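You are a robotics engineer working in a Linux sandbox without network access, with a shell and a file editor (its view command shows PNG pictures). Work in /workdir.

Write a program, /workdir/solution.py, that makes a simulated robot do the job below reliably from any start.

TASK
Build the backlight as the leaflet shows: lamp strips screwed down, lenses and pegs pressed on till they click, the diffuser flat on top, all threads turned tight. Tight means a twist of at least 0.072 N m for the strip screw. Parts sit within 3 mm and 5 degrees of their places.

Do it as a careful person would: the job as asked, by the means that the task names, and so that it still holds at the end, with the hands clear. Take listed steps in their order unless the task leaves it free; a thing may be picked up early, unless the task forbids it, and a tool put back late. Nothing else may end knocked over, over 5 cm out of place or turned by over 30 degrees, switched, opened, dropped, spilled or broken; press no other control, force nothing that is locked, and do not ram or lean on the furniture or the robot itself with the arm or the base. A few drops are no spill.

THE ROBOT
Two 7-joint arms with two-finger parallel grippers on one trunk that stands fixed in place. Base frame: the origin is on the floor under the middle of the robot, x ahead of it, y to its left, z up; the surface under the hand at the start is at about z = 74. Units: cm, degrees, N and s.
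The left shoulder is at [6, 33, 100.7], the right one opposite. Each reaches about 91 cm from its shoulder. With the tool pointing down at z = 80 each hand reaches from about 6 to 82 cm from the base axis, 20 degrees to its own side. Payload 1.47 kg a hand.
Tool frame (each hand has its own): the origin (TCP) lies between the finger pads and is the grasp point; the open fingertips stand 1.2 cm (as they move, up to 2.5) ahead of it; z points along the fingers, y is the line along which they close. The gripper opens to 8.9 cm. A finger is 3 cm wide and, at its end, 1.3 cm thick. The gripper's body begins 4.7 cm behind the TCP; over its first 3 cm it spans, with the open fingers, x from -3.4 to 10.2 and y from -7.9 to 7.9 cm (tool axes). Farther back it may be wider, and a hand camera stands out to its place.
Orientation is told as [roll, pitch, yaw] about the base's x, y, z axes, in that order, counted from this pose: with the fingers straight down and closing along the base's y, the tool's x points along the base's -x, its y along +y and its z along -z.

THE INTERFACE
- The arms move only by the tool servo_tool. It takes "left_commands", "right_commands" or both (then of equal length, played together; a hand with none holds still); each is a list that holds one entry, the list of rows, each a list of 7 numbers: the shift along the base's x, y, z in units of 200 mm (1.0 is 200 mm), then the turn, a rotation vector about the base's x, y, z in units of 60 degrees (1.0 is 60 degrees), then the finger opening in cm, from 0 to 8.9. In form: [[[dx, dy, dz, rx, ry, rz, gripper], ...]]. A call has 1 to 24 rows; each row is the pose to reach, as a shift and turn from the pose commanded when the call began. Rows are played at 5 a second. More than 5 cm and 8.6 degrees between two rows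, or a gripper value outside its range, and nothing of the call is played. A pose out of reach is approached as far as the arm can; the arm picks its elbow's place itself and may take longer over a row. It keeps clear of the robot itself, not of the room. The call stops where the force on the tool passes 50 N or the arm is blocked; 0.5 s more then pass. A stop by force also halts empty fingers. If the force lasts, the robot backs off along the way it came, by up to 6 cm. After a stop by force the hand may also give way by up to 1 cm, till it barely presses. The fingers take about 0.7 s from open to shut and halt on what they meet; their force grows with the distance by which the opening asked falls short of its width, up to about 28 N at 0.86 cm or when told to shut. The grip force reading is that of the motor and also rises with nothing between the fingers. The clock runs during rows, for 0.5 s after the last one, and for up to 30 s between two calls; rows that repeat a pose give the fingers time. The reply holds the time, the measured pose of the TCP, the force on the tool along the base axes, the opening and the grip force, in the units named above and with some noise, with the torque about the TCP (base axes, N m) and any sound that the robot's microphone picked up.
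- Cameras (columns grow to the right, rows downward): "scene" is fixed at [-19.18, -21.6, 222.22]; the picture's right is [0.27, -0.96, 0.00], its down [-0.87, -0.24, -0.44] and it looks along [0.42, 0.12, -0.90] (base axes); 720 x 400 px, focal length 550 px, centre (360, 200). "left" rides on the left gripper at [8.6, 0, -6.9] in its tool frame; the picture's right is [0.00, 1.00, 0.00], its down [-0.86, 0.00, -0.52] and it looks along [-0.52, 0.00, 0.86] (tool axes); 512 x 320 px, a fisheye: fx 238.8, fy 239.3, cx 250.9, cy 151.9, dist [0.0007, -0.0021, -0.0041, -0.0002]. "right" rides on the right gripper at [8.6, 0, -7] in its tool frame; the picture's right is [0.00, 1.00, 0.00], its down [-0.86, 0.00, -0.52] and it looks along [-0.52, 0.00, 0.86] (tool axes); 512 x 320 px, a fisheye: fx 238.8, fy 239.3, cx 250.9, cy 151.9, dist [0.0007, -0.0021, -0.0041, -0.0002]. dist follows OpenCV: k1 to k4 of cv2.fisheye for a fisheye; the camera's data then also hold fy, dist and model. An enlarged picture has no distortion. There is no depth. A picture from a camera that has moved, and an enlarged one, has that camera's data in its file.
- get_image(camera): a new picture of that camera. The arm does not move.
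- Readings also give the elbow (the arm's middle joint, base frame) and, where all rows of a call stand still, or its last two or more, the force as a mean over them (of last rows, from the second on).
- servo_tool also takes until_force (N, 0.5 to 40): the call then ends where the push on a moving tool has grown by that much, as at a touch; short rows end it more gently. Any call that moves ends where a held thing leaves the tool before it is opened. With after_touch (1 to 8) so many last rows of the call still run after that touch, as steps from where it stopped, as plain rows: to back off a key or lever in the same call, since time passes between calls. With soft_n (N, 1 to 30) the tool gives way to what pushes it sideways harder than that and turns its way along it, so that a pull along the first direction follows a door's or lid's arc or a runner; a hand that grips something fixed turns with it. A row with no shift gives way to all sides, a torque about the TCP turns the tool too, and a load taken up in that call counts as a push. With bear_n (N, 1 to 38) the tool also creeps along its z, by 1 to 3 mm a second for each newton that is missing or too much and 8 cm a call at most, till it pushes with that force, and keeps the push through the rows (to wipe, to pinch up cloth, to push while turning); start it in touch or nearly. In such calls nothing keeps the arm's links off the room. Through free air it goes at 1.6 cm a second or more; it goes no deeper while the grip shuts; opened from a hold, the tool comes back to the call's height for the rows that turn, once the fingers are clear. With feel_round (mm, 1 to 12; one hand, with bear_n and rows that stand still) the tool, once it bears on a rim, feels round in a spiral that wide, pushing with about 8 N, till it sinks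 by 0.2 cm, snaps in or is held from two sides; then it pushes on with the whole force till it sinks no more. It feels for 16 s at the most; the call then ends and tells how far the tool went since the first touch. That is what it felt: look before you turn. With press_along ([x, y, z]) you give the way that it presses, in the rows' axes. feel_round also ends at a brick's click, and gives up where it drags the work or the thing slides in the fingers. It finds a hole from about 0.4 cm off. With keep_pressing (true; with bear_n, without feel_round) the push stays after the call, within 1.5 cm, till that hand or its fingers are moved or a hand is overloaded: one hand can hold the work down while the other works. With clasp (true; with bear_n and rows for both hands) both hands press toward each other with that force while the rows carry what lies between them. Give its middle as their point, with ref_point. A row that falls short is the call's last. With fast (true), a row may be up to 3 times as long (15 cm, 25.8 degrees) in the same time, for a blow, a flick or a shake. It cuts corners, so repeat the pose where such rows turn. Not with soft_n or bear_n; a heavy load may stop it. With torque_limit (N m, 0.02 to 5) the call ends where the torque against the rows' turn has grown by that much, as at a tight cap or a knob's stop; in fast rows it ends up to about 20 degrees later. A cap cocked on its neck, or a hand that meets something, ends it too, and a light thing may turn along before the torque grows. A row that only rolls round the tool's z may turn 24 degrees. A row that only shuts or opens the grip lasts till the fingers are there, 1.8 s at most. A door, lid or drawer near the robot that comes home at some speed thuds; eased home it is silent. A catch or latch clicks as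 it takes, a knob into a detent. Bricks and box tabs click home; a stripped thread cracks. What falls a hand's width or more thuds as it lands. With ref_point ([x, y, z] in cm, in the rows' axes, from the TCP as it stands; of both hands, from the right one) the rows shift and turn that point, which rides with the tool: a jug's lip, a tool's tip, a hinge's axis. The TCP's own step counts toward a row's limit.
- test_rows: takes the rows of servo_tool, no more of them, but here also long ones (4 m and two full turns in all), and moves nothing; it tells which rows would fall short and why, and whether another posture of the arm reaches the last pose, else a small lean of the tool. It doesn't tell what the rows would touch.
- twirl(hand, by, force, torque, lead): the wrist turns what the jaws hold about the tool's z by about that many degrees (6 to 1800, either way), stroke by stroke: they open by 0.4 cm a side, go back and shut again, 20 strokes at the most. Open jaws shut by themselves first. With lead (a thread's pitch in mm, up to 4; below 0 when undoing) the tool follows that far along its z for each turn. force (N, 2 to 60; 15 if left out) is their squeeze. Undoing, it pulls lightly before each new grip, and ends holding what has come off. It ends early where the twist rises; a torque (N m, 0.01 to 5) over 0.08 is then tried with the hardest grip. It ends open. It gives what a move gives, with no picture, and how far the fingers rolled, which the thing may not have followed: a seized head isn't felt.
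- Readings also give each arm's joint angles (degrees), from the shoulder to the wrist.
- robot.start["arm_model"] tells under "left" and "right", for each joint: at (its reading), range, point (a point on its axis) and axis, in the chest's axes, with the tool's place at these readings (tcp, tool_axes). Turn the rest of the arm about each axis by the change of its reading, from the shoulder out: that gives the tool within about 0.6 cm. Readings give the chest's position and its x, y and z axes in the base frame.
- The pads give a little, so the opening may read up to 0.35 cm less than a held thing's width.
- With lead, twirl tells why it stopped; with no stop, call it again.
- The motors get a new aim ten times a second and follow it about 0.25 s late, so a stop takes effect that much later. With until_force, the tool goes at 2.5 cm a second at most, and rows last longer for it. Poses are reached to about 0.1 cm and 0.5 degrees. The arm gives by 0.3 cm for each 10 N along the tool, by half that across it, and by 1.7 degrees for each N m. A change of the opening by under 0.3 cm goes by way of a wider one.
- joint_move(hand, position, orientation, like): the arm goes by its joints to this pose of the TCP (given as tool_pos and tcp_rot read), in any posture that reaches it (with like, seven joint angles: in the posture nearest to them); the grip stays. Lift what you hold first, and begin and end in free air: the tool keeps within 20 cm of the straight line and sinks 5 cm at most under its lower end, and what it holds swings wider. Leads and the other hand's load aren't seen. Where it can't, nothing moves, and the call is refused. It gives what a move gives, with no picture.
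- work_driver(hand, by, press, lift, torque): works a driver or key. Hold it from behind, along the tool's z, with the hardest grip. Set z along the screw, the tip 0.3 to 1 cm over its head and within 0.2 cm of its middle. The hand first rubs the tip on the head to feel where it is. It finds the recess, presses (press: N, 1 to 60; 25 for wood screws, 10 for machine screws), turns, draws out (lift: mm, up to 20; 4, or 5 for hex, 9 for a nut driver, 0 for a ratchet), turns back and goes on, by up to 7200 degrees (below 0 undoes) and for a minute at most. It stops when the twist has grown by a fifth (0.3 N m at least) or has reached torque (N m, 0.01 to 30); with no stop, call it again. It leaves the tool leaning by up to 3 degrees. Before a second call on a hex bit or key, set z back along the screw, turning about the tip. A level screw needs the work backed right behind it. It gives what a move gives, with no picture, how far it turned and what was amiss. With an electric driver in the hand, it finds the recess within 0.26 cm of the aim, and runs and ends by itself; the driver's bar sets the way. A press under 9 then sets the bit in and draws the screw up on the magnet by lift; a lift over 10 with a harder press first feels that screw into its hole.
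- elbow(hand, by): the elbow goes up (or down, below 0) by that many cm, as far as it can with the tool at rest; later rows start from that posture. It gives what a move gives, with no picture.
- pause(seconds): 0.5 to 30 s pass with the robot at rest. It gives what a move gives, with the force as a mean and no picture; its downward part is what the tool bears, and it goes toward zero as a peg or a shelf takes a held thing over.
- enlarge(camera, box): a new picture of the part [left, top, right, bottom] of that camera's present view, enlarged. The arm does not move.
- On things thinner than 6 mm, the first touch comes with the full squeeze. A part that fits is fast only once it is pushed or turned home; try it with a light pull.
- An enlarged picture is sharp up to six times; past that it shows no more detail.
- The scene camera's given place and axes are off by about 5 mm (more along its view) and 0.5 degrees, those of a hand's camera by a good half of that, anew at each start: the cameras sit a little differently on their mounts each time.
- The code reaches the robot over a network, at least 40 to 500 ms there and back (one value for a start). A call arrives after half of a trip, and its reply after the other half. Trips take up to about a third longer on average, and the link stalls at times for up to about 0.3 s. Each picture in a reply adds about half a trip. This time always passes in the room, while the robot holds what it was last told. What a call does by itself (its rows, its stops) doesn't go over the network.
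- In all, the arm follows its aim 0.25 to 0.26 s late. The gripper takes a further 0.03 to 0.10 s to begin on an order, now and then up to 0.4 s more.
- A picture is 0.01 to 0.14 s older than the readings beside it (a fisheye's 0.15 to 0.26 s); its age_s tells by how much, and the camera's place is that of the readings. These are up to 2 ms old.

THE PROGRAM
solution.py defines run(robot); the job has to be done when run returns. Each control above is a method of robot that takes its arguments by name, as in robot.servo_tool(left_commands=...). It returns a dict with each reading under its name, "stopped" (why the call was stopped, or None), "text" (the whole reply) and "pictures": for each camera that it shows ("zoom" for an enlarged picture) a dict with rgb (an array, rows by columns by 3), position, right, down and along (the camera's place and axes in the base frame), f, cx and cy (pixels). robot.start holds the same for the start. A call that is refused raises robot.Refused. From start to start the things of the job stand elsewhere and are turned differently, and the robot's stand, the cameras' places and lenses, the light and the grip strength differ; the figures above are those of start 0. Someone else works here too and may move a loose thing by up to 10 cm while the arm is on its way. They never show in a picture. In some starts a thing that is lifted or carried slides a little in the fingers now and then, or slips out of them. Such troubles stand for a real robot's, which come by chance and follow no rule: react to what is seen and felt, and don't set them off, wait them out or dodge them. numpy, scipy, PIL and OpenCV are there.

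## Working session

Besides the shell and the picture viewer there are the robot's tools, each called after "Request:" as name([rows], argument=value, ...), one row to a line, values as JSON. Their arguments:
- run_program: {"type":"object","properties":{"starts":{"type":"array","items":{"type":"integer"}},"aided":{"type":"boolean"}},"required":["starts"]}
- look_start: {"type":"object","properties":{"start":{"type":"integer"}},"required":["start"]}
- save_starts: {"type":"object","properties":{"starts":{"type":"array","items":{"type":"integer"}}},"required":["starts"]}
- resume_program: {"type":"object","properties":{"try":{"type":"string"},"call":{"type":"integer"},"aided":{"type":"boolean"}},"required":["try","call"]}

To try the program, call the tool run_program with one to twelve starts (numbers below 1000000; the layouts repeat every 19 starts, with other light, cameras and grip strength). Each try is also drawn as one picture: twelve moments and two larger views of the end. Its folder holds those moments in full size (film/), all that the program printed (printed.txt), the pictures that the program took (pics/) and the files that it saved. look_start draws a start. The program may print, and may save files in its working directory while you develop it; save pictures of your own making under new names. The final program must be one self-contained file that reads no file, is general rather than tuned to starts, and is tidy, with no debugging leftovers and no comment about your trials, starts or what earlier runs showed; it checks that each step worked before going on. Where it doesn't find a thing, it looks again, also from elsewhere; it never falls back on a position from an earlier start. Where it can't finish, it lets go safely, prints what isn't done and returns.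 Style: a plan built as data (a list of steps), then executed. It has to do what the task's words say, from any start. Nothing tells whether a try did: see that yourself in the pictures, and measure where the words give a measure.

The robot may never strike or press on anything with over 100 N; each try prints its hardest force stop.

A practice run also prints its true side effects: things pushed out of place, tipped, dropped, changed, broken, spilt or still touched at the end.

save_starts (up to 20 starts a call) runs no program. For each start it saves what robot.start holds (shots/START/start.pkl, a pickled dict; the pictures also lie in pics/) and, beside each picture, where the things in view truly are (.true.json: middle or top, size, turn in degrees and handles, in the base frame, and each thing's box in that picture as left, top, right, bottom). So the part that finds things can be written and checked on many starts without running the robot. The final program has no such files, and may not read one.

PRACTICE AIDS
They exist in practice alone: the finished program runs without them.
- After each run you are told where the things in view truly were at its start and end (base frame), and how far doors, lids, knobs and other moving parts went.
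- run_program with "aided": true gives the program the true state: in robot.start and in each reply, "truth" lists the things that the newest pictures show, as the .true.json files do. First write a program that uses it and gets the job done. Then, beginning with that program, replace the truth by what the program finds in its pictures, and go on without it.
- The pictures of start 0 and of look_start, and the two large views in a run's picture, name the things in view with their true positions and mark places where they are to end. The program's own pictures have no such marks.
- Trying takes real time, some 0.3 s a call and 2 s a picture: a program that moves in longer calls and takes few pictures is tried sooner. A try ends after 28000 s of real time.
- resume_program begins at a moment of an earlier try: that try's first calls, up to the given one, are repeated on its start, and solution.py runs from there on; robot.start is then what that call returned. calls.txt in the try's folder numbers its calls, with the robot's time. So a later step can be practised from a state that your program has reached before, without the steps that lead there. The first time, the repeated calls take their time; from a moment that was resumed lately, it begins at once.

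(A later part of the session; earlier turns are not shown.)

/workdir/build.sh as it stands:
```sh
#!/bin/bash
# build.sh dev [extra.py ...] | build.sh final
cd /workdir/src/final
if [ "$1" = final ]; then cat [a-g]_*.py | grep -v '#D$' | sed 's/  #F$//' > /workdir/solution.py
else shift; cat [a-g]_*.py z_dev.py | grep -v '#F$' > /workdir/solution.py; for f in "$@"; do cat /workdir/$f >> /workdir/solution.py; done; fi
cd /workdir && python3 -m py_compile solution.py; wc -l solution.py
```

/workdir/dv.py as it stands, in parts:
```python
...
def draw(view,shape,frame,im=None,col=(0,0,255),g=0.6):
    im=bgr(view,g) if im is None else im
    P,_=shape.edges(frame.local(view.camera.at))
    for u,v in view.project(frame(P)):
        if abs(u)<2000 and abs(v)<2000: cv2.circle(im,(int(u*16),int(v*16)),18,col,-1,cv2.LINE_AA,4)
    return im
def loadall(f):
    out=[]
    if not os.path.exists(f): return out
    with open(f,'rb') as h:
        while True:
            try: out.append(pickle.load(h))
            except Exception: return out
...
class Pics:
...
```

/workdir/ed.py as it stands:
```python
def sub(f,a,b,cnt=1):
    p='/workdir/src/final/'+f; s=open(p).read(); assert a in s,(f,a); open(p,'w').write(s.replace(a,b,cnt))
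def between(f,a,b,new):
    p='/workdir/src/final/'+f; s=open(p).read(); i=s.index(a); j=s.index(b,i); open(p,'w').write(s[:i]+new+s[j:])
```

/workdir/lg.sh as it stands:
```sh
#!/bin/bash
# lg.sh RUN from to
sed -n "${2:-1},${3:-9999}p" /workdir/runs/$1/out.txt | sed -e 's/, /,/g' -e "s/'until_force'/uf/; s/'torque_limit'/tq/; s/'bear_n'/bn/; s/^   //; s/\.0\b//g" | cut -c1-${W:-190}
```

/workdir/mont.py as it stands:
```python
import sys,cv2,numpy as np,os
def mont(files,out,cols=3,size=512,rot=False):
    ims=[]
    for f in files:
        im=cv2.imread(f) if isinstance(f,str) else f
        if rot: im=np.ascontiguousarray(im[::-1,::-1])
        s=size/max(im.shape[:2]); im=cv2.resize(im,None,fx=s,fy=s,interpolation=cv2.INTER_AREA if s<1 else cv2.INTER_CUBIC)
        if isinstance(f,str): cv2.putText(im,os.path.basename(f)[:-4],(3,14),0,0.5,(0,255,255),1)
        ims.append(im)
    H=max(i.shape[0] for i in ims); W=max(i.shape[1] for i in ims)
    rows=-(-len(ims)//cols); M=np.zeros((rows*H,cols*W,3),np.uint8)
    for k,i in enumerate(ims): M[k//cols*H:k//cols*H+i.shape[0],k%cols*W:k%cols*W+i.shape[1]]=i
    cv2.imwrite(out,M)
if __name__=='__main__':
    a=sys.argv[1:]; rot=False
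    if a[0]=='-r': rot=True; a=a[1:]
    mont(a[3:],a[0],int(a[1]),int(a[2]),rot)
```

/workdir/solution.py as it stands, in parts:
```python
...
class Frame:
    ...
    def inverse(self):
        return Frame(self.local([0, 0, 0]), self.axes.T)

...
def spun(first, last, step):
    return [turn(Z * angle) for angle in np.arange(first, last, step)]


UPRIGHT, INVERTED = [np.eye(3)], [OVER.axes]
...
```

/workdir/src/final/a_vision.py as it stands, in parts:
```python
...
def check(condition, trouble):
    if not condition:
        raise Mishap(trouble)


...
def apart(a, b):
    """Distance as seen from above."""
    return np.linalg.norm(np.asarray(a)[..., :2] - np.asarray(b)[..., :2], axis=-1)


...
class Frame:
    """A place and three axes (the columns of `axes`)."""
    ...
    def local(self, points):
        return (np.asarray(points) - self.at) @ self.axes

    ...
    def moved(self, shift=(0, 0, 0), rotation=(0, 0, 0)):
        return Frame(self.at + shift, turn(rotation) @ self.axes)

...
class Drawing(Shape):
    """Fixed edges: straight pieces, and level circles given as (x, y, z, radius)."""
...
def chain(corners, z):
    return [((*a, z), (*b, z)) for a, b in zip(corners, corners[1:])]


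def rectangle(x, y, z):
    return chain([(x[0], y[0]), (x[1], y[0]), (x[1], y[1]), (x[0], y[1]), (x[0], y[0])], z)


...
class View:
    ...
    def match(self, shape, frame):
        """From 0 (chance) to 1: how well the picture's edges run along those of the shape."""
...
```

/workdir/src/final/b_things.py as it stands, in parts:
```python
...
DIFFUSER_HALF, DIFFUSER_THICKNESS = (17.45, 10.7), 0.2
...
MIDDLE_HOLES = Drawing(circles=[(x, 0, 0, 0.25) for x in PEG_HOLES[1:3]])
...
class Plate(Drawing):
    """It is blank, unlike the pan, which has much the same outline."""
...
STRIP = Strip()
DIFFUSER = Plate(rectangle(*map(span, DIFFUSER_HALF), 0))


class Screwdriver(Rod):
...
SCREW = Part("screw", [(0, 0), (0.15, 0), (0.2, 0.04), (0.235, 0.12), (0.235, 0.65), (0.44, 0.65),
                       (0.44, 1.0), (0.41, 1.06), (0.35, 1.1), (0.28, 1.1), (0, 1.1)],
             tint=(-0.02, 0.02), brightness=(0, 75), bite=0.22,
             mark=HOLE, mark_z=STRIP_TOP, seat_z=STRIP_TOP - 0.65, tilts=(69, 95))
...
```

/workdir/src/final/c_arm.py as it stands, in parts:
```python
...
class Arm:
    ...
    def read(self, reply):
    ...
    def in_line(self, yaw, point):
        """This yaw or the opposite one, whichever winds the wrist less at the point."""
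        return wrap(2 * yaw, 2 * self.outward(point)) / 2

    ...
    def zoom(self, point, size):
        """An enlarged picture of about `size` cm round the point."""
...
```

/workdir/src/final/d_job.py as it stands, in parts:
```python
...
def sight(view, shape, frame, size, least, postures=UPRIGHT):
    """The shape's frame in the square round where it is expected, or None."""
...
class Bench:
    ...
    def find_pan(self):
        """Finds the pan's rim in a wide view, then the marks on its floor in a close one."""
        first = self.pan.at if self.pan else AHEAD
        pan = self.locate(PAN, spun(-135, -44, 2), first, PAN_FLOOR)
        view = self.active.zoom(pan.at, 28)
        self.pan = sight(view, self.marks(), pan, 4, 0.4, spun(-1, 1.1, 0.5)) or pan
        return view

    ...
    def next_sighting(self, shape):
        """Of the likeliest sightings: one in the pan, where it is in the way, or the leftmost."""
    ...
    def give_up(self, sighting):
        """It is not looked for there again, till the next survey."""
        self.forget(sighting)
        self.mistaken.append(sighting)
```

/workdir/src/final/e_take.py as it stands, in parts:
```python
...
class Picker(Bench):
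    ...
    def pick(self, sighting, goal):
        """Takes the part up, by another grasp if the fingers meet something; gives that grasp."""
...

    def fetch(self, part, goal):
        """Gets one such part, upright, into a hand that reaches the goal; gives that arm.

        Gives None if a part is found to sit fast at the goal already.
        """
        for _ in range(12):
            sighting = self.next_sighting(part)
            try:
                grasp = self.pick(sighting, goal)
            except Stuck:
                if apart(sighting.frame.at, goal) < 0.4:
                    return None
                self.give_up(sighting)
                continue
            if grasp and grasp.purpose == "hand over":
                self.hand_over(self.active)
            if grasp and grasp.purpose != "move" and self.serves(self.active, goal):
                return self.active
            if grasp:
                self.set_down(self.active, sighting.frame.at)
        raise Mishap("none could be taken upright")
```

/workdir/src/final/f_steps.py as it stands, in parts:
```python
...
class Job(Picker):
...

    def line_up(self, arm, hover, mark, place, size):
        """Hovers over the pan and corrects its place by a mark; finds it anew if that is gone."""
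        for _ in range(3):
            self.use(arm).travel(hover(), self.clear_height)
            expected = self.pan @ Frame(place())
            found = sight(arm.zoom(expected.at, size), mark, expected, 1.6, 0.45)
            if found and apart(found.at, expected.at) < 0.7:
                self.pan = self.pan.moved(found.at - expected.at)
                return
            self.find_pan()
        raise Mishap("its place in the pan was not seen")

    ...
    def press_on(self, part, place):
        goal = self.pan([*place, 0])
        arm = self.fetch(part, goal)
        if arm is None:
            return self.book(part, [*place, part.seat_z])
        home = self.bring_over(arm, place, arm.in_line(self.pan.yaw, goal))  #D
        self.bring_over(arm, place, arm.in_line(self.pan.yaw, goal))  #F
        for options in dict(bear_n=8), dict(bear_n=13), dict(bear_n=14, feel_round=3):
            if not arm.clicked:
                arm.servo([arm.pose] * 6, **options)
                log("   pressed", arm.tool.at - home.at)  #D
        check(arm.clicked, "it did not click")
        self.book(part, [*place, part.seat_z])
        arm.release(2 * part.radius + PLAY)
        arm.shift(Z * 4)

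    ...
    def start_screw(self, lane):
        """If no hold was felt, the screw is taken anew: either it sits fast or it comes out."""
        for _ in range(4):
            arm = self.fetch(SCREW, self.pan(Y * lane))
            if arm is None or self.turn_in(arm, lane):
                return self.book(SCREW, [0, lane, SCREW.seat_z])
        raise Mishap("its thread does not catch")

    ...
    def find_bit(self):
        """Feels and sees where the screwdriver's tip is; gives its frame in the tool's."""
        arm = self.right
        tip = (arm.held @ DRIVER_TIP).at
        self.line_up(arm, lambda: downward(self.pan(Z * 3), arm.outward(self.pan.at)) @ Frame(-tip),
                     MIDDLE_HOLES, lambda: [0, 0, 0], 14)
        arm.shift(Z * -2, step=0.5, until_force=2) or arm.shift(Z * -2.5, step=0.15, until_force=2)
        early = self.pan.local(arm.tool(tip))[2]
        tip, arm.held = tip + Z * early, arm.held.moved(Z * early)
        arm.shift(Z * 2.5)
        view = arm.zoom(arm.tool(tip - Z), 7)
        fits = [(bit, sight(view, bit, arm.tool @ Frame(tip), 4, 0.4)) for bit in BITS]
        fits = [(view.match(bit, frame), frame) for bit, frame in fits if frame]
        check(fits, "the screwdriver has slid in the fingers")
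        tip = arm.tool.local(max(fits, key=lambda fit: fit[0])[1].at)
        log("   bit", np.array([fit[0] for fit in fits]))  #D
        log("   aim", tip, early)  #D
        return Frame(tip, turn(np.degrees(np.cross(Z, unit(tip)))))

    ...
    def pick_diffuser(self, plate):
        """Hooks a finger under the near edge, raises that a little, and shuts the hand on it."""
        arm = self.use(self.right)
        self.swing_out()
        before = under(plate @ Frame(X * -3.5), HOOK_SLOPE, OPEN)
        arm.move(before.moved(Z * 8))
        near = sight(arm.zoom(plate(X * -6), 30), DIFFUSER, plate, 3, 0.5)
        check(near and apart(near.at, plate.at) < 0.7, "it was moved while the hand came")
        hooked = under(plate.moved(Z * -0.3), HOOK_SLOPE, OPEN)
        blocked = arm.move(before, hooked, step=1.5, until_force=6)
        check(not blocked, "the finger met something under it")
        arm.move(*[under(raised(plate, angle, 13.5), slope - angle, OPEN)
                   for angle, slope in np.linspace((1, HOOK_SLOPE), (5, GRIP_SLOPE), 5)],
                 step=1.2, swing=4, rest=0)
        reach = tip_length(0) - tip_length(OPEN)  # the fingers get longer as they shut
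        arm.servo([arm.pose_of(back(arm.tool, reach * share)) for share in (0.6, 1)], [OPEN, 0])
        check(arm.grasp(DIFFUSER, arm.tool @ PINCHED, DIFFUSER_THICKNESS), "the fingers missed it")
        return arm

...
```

```bash
cd /workdir; cp -r src/final src/final_046; python3 - <<'E'
exec(open('ed.py').read())
b,c,d,e,f='b_things.py','c_arm.py','d_job.py','e_take.py','f_steps.py'
sub(b,'''DIFFUSER = Plate(rectangle(*map(span, DIFFUSER_HALF), 0))
''','''DIFFUSER = Plate(rectangle(*map(span, DIFFUSER_HALF), 0))
NEAR_HALF = Drawing(chain(np.multiply([(0, -1), (-1, -1), (-1, 1), (0, 1)], DIFFUSER_HALF).tolist(), 0))
''')
sub(b,'''NEAR_HALF = Drawing(chain(np.multiply([(0, -1), (-1, -1), (-1, 1), (0, 1)], DIFFUSER_HALF).tolist(), 0))
''','''DIFFUSER_END = Drawing(chain(np.multiply([(0, -1), (-1, -1), (-1, 1), (0, 1)], DIFFUSER_HALF), 0))
''')
sub(f,'near = sight(arm.zoom(plate(X * -6), 30), DIFFUSER, plate, 3, 0.5)','near = sight(arm.zoom(plate(X * -6), 30), DIFFUSER_END, plate, 22, 0.5)')
sub(f,'check(near and apart(near.at, plate.at) < 0.7, "it was moved while the hand came")','check(near and apart(near.at, plate.at) < 0.8, "it was moved while the hand came")')
between(e,'    def fetch(self, part, goal):','            if grasp and grasp.purpose == "hand over":','''    def fetch(self, part, place):
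        """Gets one such part, upright, into a hand that reaches its place; gives that arm.

        Gives None if a part is found to sit fast in that place already.
        """
        goal = self.pan([*place, 0])
        for _ in range(12):
            sighting = self.next_sighting(part)
            try:
                grasp = self.pick(sighting, goal)
            except Stuck:
                self.find_pan()
                if apart(self.pan.local(sighting.frame.at), place) < 0.6:
                    return None
                self.give_up(sighting)
                continue
''')
sub(f,'''        goal = self.pan([*place, 0])
        arm = self.fetch(part, goal)
''','''        arm = self.fetch(part, place)
''')
sub(f,'arm.in_line(self.pan.yaw, goal))','arm.in_line(self.pan.yaw, self.pan([*place, 0])))',2)
sub(f,'self.fetch(SCREW, self.pan(Y * lane))','self.fetch(SCREW, (0, lane))')
E
python3 - <<'E'
from dv import *
for f in sorted(glob.glob('runs/04[56]_start*')):
    fs=[x for x in loadall(f+'/fits.pkl') if x[1]=='DIFFUSER']
    k=[i for i,x in enumerate(fs) if x[0]=='sight' and fs[i-1][0]=='plate']
    if not k: continue
    k=k[0]; P=Pics(f[5:]); v=P[fs[k][2][0]]; plate=Frame(*fs[k-1][3:])
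    t=time.time(); n=sight(v,DIFFUSER_END,plate,22,0.5); t=time.time()-t
    D=(X*4,-X*4,Y*4,-Y*4,X*9,-X*1.5)
    wrong=[sight(v,DIFFUSER_END,plate.moved(d),22,0.5) for d in D] if f[-1] in '05' else []
    print(f[5:],(n.at-plate.at).round(2)[:2],round(v.match(DIFFUSER_END,n),2),round(t,2),[round(float(apart(x.at,plate.at+d)),1) if x else None for x,d in zip(wrong,D)])
E
grep -n "MISHAP\|RECOVER" runs/046_start*/out.txt | grep -v start115 | cut -c10-130
```

```text
045_start104 [-0.03  0.  ] 0.87 0.33 []
045_start105 [-0.13  0.05] 0.85 0.3 [4.1, 3.9, 4.0, 4.1, 9.1, 1.4]
045_start106 [-0.19  0.11] 0.83 0.19 []
045_start108 [0.05 0.02] 0.85 0.18 []
045_start109 [-0.12  0.08] 0.86 0.19 []
045_start113 [-0.33  0.07] 0.85 0.18 []
045_start95 [-0.12  0.06] 0.85 0.18 [4.1, 3.9, 3.9, 4.1, 9.1, 1.4]
045_start97 [-0.01  0.09] 0.84 0.18 []
045_start98 [-0.05  0.05] 0.87 0.18 []
045_start99 [-0.14  0.03] 0.86 0.18 []
046_start115 [-0.28  0.1 ] 0.86 0.17 [4.3, 3.7, 3.9, 4.1, 9.3, 1.2]
046_start117 [ 0.03 -0.08] 0.87 0.17 []
046_start119 [-0.13  0.08] 0.85 0.17 []
046_start120 [-0.07  0.03] 0.86 0.18 [4.1, 3.9, 4.0, 4.0, 9.1, 1.4]
046_start121 [-0.1   0.01] 0.86 0.26 []
046_start122 [ 0.01 -0.03] 0.86 0.18 []
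046_start124 [-0.12  0.05] 0.84 0.17 []
046_start126 [-0.05  0.01] 0.85 0.42 []
046_start129 [-0.2   0.03] 0.82 0.22 []
046_start130 [-0.04 -0.02] 0.87 0.29 [4.0, 4.0, 4.0, 4.0, 9.0, 1.5]
046_start131 [-0.24  0.12] 0.82 0.25 []
046_start132 [-0.19  0.03] 0.84 0.17 []
start117/out.txt:527:!! MISHAP press a peg in the right hand lost what it held 
start119/out.txt:25:!! MISHAP lay a lamp strip on its pins the right hand lost what it held 
start120/out.txt:30:!! MISHAP lay a lamp strip on its pins the left hand lost what it held 
start121/out.txt:646:!! MISHAP start a screw by hand none could be taken upright 
start124/out.txt:392:!! MISHAP press a lens on it did not click 
start124/out.txt:432:!! MISHAP press a lens on the right hand lost what it held 
start124/out.txt:511:!! MISHAP press a lens on it did not click 
start129/out.txt:75:!! MISHAP lay a lamp strip on its pins the left hand lost what it held 
```

```bash
cd /workdir; for n in 392 511; do W=150 ./lg.sh 046_start124 $((n-19)) $((n+3)) | grep -v "settled\|fits\|^sight lens"; echo; done; grep "^-- done" runs/046_start132/out.txt | awk '{printf "%d ", $6}'; echo;  W=120 ./lg.sh 046_start132 1 900 | grep "seen screw\|identify screw\|^grasp.*\(hand over\|move\)\|blocked\|^pull" | head -30
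```

```text
> r {uf: 4} [26.51,15.07,78.22,0.1,0.2,180] F [1.2,0,0.8] w 2.55 
> r {uf: 3} [26.56,15.11,76.83,0.1,0.2,180] F [0,0.3,0.4] w 2.55 
grasp 1.76 [1.76] [-0.87,0,2.47]
> r {uf: 4.5} [26.56,15.15,79.85,0.1,0.2,180] F [-1.1,0.4,0.5] w 1.76 
sight LED [103] [0.99] [42.72,-28.81,75.36] y-92.4 t0 d [-0.15,-0.04,0]
held lens [104] [0.65] [42.9,-28.75,79.17] y-92.4 t1 d [0.07,0.04,0]
> r {uf: 3} [42.75,-28.01,78.53,0.2,0.1,87.6] F [-0.4,-0.9,0.5] w 1.76 
> r {uf: 3} [42.68,-28.01,77.93,-0.1,-0.3,87.6] F [0.3,-0.8,0.6] w 1.76 STOP
touch [-0.01,-0.04,0.02]
> r {bn: 8} [42.79,-27.99,77.9,-0.1,-0.2,87.5] F [-1.7,-2.2,7.9] w 1.76 
pressed [0.1,-0.02,-0.01]
> r {bn: 13} [42.81,-28,77.89,-0.2,-0.2,87.5] F [-4.4,-1.1,14.3] w 1.76 
pressed [0.12,-0.03,-0.02]
> r {bn: 14,'feel_round': 3} [42.95,-27.96,77.89,0,0,87.1] F [-4.5,3,6.5] w 1.76  the right tool went since the first touch: [0.17,0.03,0.01]
pressed [0.26,0.01,-0.02]
!! MISHAP press a lens on it did not click 
> r {uf: 5} [43.01,-28.14,80.69,0,0,87.6] F [-0.3,0.4,0.1] w 1.76 
> r {uf: 3} [39.45,-16.12,79,0,-0.1,27.2] F [-0.5,-0.2,-0.4] w 1.76 
> r {uf: 2} [39.48,-16.06,77.71,0,-0.1,27.2] F [0.6,0.8,0.2] w 1.76 STOP

> r {uf: 4} [61.07,-31.23,78.25,0.1,0,-150] F [0.1,0.1,-0.1] w 2.58 
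> r {uf: 3} [61.08,-31.27,76.79,0.1,0,-150] F [0.5,0.1,-0.2] w 2.58 
grasp 1.81 [1.76] [-0.95,-0,2.43]
> r {uf: 4.5} [61.11,-31.23,79.78,0.1,0,-150] F [-0.5,0.3,0.3] w 1.81 
sight LED [134] [0.99] [33.49,-34.66,75.36] y-93.4 t0 d [-0.02,0.02,0]
held lens [135] [0.58] [33.6,-34.71,79.3] y56.5 t1 d [0.08,-0.08,0]
> r {uf: 3} [33.31,-35.57,78.41,0.1,-0.2,-93.1] F [-0.1,0.4,0] w 1.81 
> r {uf: 3} [33.36,-35.55,77.88,0,-0.1,-93.3] F [0.3,-0.1,-1] w 1.81 STOP
touch [0.01,-0.02,0.01]
> r {bn: 8} [33.46,-35.53,77.86,0.1,0,-93.3] F [-1.5,0.1,8.1] w 1.81 
pressed [0.11,0,-0.01]
> r {bn: 13} [33.48,-35.54,77.85,0.1,0.1,-93.3] F [-2.9,0.1,12.3] w 1.81 
pressed [0.13,-0.01,-0.02]
> r {bn: 14,'feel_round': 3} [33.64,-35.82,77.88,0.6,0.4,-94.4] F [2.7,2.6,4.5] w 1.81  the right tool went since the first touch: [0.13,-0.26,0.01]
pressed [0.29,-0.29,0.01]
!! MISHAP press a lens on it did not click 
> r {uf: 5} [33.29,-35.82,80.52,-0.1,0,-93.2] F [0.1,-0.4,0.3] w 1.81 
> r {uf: 3} [39.9,-16.2,79.07,0,0,26.3] F [0.7,0.9,0.4] w 1.81 
> r {uf: 2} [39.93,-16.18,77.68,0,0,26.3] F [-0.6,0.9,0.2] w 1.81 STOP

89 138 206 329 1039 1195 1363 1471 1500 1554 1605 1650 1700 1757 1803 1846 1885 1930 2015 2070 2114 2157 2256 2273 
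  seen screw 0.79(61,-0)
identify screw [62] [0.75] [61.18,-0.52,74.85] y0 t0
pull -2.6 [46.75,-6.15,77.93]
  seen screw 0.67L(63,8)
identify screw [98] [0.82] [63.45,8.24,74.5] y179.5 t69
grasp right move yaw 179.49 lean 0 at [-1.2,-0,2.18] play 0.8 cost 2.61 crowd 0 refused 0
identify screw [99] [0.75] [63.49,8.19,74.5] y178.6 t69
grasp right move yaw 178.62 lean 0 at [-1.2,-0,2.18] play 0.8 cost 2.02 crowd 0 refused 0
identify screw [101] [0.87] [42.33,3.57,75.38] y89.8 t69
grasp left hand over yaw -90.23 lean 0 at [-2.34,-0,2.08] play 0.8 cost 0.55 crowd 0 refused 1
identify screw [102] [0.86] [42.29,3.65,75.38] y89.9 t69
grasp left hand over yaw -90.13 lean 0 at [-2.34,0,2.08] play 0.8 cost 0.04 crowd 0 refused 1
pull 0.1 [37.49,-7.56,77.88]
pull -1.5 [37.47,-7.62,78.23]
identify screw [107] [0.95] [37.7,-6.53,75.73] y0 t0
  seen screw 0.81(38,-6)
identify screw [125] [0.94] [37.72,-6.47,75.73] y0 t0
grasp left move yaw -10 lean -30 at [-1.15,-0,2.05] play 0.8 cost 1.12 crowd 0 refused 0
```

```bash
cd /workdir; python3 - <<'E'
import re,glob,numpy as np
R={}
for f in sorted(glob.glob('runs/04[56]_start*/out.txt')):
    t=open(f).read(); s=f[5:17]
    if '045_start103' in f: t=t.split('MISHAP')[0]
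    for m in re.finditer(r'^\s+(\w+(?: \w+)?) (\w+) \[[\d, ]+\] (\[[-\d., ]+\]|NONE)',t,re.M):
        R.setdefault((m[1],m[2]),[]).append((eval(m[3])[-1] if m[3]!='NONE' else np.nan,s))
    for k,p in (('ends',r'strip ends (\[.*?\])'),('bit',r'bit (\[.*?\])'),('seat',r'seat \[.*?\] \S+ (\S+)'),('cal',r'calibrated \w+ (\d+)')):
        for m in re.finditer(p,t): R.setdefault(('*',k),[]).append((np.max(eval(m[1])),s))
for k,v in sorted(R.items()):
    a=np.array([x[0] for x in v],float); n=np.isnan(a).sum(); b=np.sort(a[~np.isnan(a)])
    print(*k,len(a),'none',n,'low',b[:4].round(2).tolist(),'p10/50/max',np.percentile(b,[10,50,100]).round(2).tolist())
E
```

```text
* bit 95 none 0 low [0.56, 0.56, 0.59, 0.6] p10/50/max [0.61, 0.72, 0.85]
* cal 48 none 0 low [20.0, 20.0, 20.0, 20.0] p10/50/max [20.0, 21.0, 21.0]
* ends 48 none 0 low [0.01, 0.01, 0.01, 0.01] p10/50/max [0.02, 0.03, 0.06]
* seat 21 none 0 low [-0.03, -0.03, -0.03, -0.02] p10/50/max [-0.03, -0.01, 0.02]
ends DRIVER 74 none 0 low [-0.13, 0.73, 0.74, 0.74] p10/50/max [0.77, 0.8, 0.86]
ends STRIP 62 none 0 low [0.87, 0.89, 0.89, 0.9] p10/50/max [0.9, 0.92, 0.94]
held lens 186 none 0 low [-0.66, -0.61, -0.6, -0.6] p10/50/max [-0.12, 0.52, 0.86]
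held peg 88 none 0 low [-1.2, -0.94, -0.84, -0.74] p10/50/max [-0.51, 0.53, 0.74]
held screw 50 none 0 low [0.51, 0.56, 0.59, 0.6] p10/50/max [0.65, 0.73, 0.87]
held plate DIFFUSER 42 none 0 low [0.7, 0.71, 0.73, 0.74] p10/50/max [0.74, 0.93, 0.99]
held strip STRIP 49 none 0 low [0.84, 0.87, 0.87, 0.87] p10/50/max [0.87, 0.91, 0.94]
hover lens 200 none 0 low [-2.08, -2.03, -2.03, -1.87] p10/50/max [0.84, 0.89, 0.98]
hover peg 108 none 0 low [0.48, 0.61, 0.65, 0.65] p10/50/max [0.68, 0.83, 0.93]
hover screw 95 none 0 low [0.41, 0.45, 0.55, 0.55] p10/50/max [0.62, 0.77, 0.92]
identify lens 199 none 0 low [0.34, 0.63, 0.66, 0.67] p10/50/max [0.89, 0.98, 0.99]
identify peg 121 none 2 low [0.3, 0.37, 0.4, 0.44] p10/50/max [0.76, 0.87, 0.96]
identify screw 95 none 0 low [0.18, 0.33, 0.41, 0.61] p10/50/max [0.75, 0.9, 0.96]
locate DIFFUSER 61 none 9 low [0.72, 0.75, 0.75, 0.76] p10/50/max [0.76, 0.93, 0.99]
locate DRIVER 119 none 45 low [0.54, 0.59, 0.59, 0.6] p10/50/max [0.67, 0.74, 0.81]
locate MAT 24 none 0 low [0.89, 0.89, 0.9, 0.91] p10/50/max [0.9, 0.93, 0.95]
locate PAN 177 none 0 low [0.65, 0.66, 0.66, 0.73] p10/50/max [0.79, 0.84, 0.88]
locate STRIP 65 none 3 low [0.84, 0.84, 0.84, 0.85] p10/50/max [0.86, 0.88, 0.9]
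long DRIVER 41 none 0 low [-0.09, -0.07, -0.06, -0.05] p10/50/max [-0.01, 0.11, 0.86]
long STRIP 72 none 0 low [0.58, 0.73, 0.81, 0.81] p10/50/max [0.88, 0.95, 0.96]
plate DIFFUSER 52 none 0 low [0.87, 0.87, 0.87, 0.88] p10/50/max [0.91, 0.94, 0.99]
scan lens 366 none 0 low [0.5, 0.5, 0.51, 0.51] p10/50/max [0.88, 0.97, 0.99]
scan peg 214 none 0 low [0.5, 0.5, 0.5, 0.5] p10/50/max [0.51, 0.87, 0.96]
scan screw 73 none 0 low [0.5, 0.5, 0.5, 0.51] p10/50/max [0.52, 0.78, 0.95]
sight DIFFUSER 157 none 0 low [0.39, 0.41, 0.41, 0.42] p10/50/max [0.49, 0.7, 0.99]
sight DRIVER 193 none 3 low [-0.88, -0.63, -0.62, -0.6] p10/50/max [-0.47, 0.06, 0.84]
sight HOLE 188 none 0 low [0.81, 0.81, 0.83, 0.84] p10/50/max [0.88, 0.98, 0.99]
sight LED 186 none 0 low [0.98, 0.98, 0.98, 0.98] p10/50/max [0.99, 0.99, 0.99]
sight MIDDLE_HOLES 96 none 0 low [0.42, 0.46, 0.46, 0.58] p10/50/max [0.86, 0.98, 0.99]
sight PAN_MARKS 177 none 0 low [0.42, 0.6, 0.66, 0.67] p10/50/max [0.81, 0.89, 0.97]
sight STRIP 293 none 0 low [0.56, 0.58, 0.58, 0.59] p10/50/max [0.61, 0.87, 0.94]
sight lens 388 none 0 low [-1.98, -1.93, -1.92, -1.79] p10/50/max [0.09, 0.81, 0.98]
sight peg 206 none 0 low [-1.2, -0.94, -0.84, -0.74] p10/50/max [-0.24, 0.72, 0.94]
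sight screw 152 none 1 low [0.51, 0.56, 0.56, 0.57] p10/50/max [0.62, 0.77, 0.92]
```

```bash
cd /workdir; grep -n "sight MIDDLE_HOLES.*\[0\.[45]\|sight PAN_MARKS.*\[0\.4\|long STRIP.*0\.58\]" runs/04[56]_start*/out.txt | cut -c6-150; python3 - <<'E'
from dv import *
import re
ims=[]
for f in sorted(glob.glob('runs/04[56]_start*/out.txt')):
    for m in re.finditer(r'sight MIDDLE_HOLES \[(\d+)\] \[0\.[45]',open(f).read()):
        P=Pics(f.split('/')[1]); i=int(m[1]); x=[x for x in P.fits if x[2]==[i]][0]
        ims.append(draw(P[i],MIDDLE_HOLES,Frame(*x[3:])))
cv2.imwrite('tmp.png',np.hstack([cv2.resize(i,(400,400)) for i in ims[:4]]))
E
```

```text
045_start104/out.txt:28:   long STRIP [17, 19] [0.93, 0.58] [49.74, 25.79, 75.77] y0.1 t0
045_start109/out.txt:228:   sight MIDDLE_HOLES [77] [0.58] [39.81, -22.22, 74.91] y-86.1 t0 d [-0.0, -0.21, 0.0]
046_start119/out.txt:3:   sight PAN_MARKS [4] [0.42] [39.69, -21.98, 74.88] y-89.7 t0 d [0.08, 0.61, 0.0]
046_start120/out.txt:274:   sight MIDDLE_HOLES [76] [0.42] [47.46, -15.81, 74.91] y-90.1 t0 d [0.14, -0.04, 0.0]
046_start122/out.txt:235:   sight MIDDLE_HOLES [65] [0.46] [37.5, -21.18, 74.9] y-90.2 t0 d [-0.05, -0.17, 0.0]
046_start122/out.txt:249:   sight MIDDLE_HOLES [67] [0.46] [37.46, -21.18, 74.9] y-90.2 t0 d [-0.04, 0.0, 0.0]
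```

View /workdir/tmp.png

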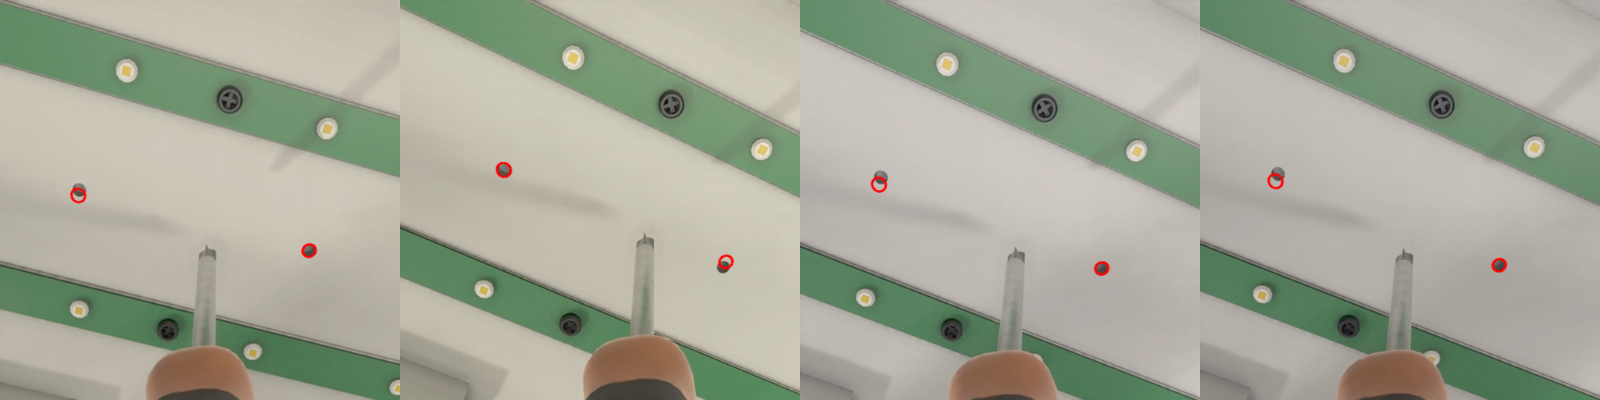

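```bash
cd /workdir; python3 - <<'E'
exec(open('ed.py').read())
f='f_steps.py'
sub(f,'def line_up(self, arm, hover, mark, place, size):','def line_up(self, arm, hover, mark, place, size, postures=UPRIGHT):')
sub(f,'''mark, expected, 1.6, 0.45)
            if found and apart(found.at, expected.at) < 0.7:
                self.pan = self.pan.moved(found.at - expected.at)
''','''mark, expected, 1.6, 0.45, postures)
            if found and apart(found.at, expected.at) < 0.7:
                self.pan = found @ Frame(place()).inverse()
''')
sub(f,'MIDDLE_HOLES, lambda: [0, 0, 0], 14)','MIDDLE_HOLES, lambda: [0, 0, 0], 14, spun(-4, 4.1, 0.5))')
E
python3 - <<'E'
from dv import *
import re
out=[]
for f in sorted(glob.glob('runs/046_start*/out.txt')):
    P=Pics(f.split('/')[1])
    for x in [x for x in P.fits if x[1]=='MIDDLE_HOLES']:
        v=P[x[2][0]]; old=Frame(*x[3:]); new=sight(v,MIDDLE_HOLES,old,1.6,0.45,spun(-4,4.1,.5))
        out.append('%.2f>%.2f(%.1f)'%(v.match(MIDDLE_HOLES,old),v.match(MIDDLE_HOLES,new),new.yaw-old.yaw))
print(*out)
E
grep -n "place()" src/final/f_steps.py; ./build.sh final; awk 'length>100' solution.py; ./build.sh dev
```

```text
0.98>0.98(-0.3) 0.97>0.98(-0.3) 0.97>0.98(-0.3) 0.94>0.98(-0.7) 0.94>0.98(-0.6) 0.93>0.98(-0.7) 0.94>0.98(-0.7) 0.93>0.98(-0.7) 0.94>0.98(-0.5) 0.94>0.97(-0.5) 0.42>0.98(-1.5) 0.97>0.99(0.3) 0.97>0.98(0.3) 0.98>0.99(-0.4) 0.97>0.98(-0.4) 0.46>0.98(-1.9) 0.45>0.98(-1.9) 0.60>0.98(-1.1) 0.73>0.98(-1.1) 0.69>0.98(-1.1) 0.92>0.99(-0.8) 0.92>0.99(-0.7) 0.94>0.98(-0.6) 0.94>0.98(-0.6) 0.96>0.99(-0.6) 0.96>0.99(-0.6) 0.94>0.98(-0.6) 0.93>0.98(-0.6) 0.94>0.98(-0.6) 0.94>0.98(-0.6) 0.85>0.98(-1.0) 0.85>0.98(-1.1)
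56:            expected = self.pan @ Frame(place())
59:                self.pan = found @ Frame(place()).inverse()
2179 solution.py
2306 solution.py
```

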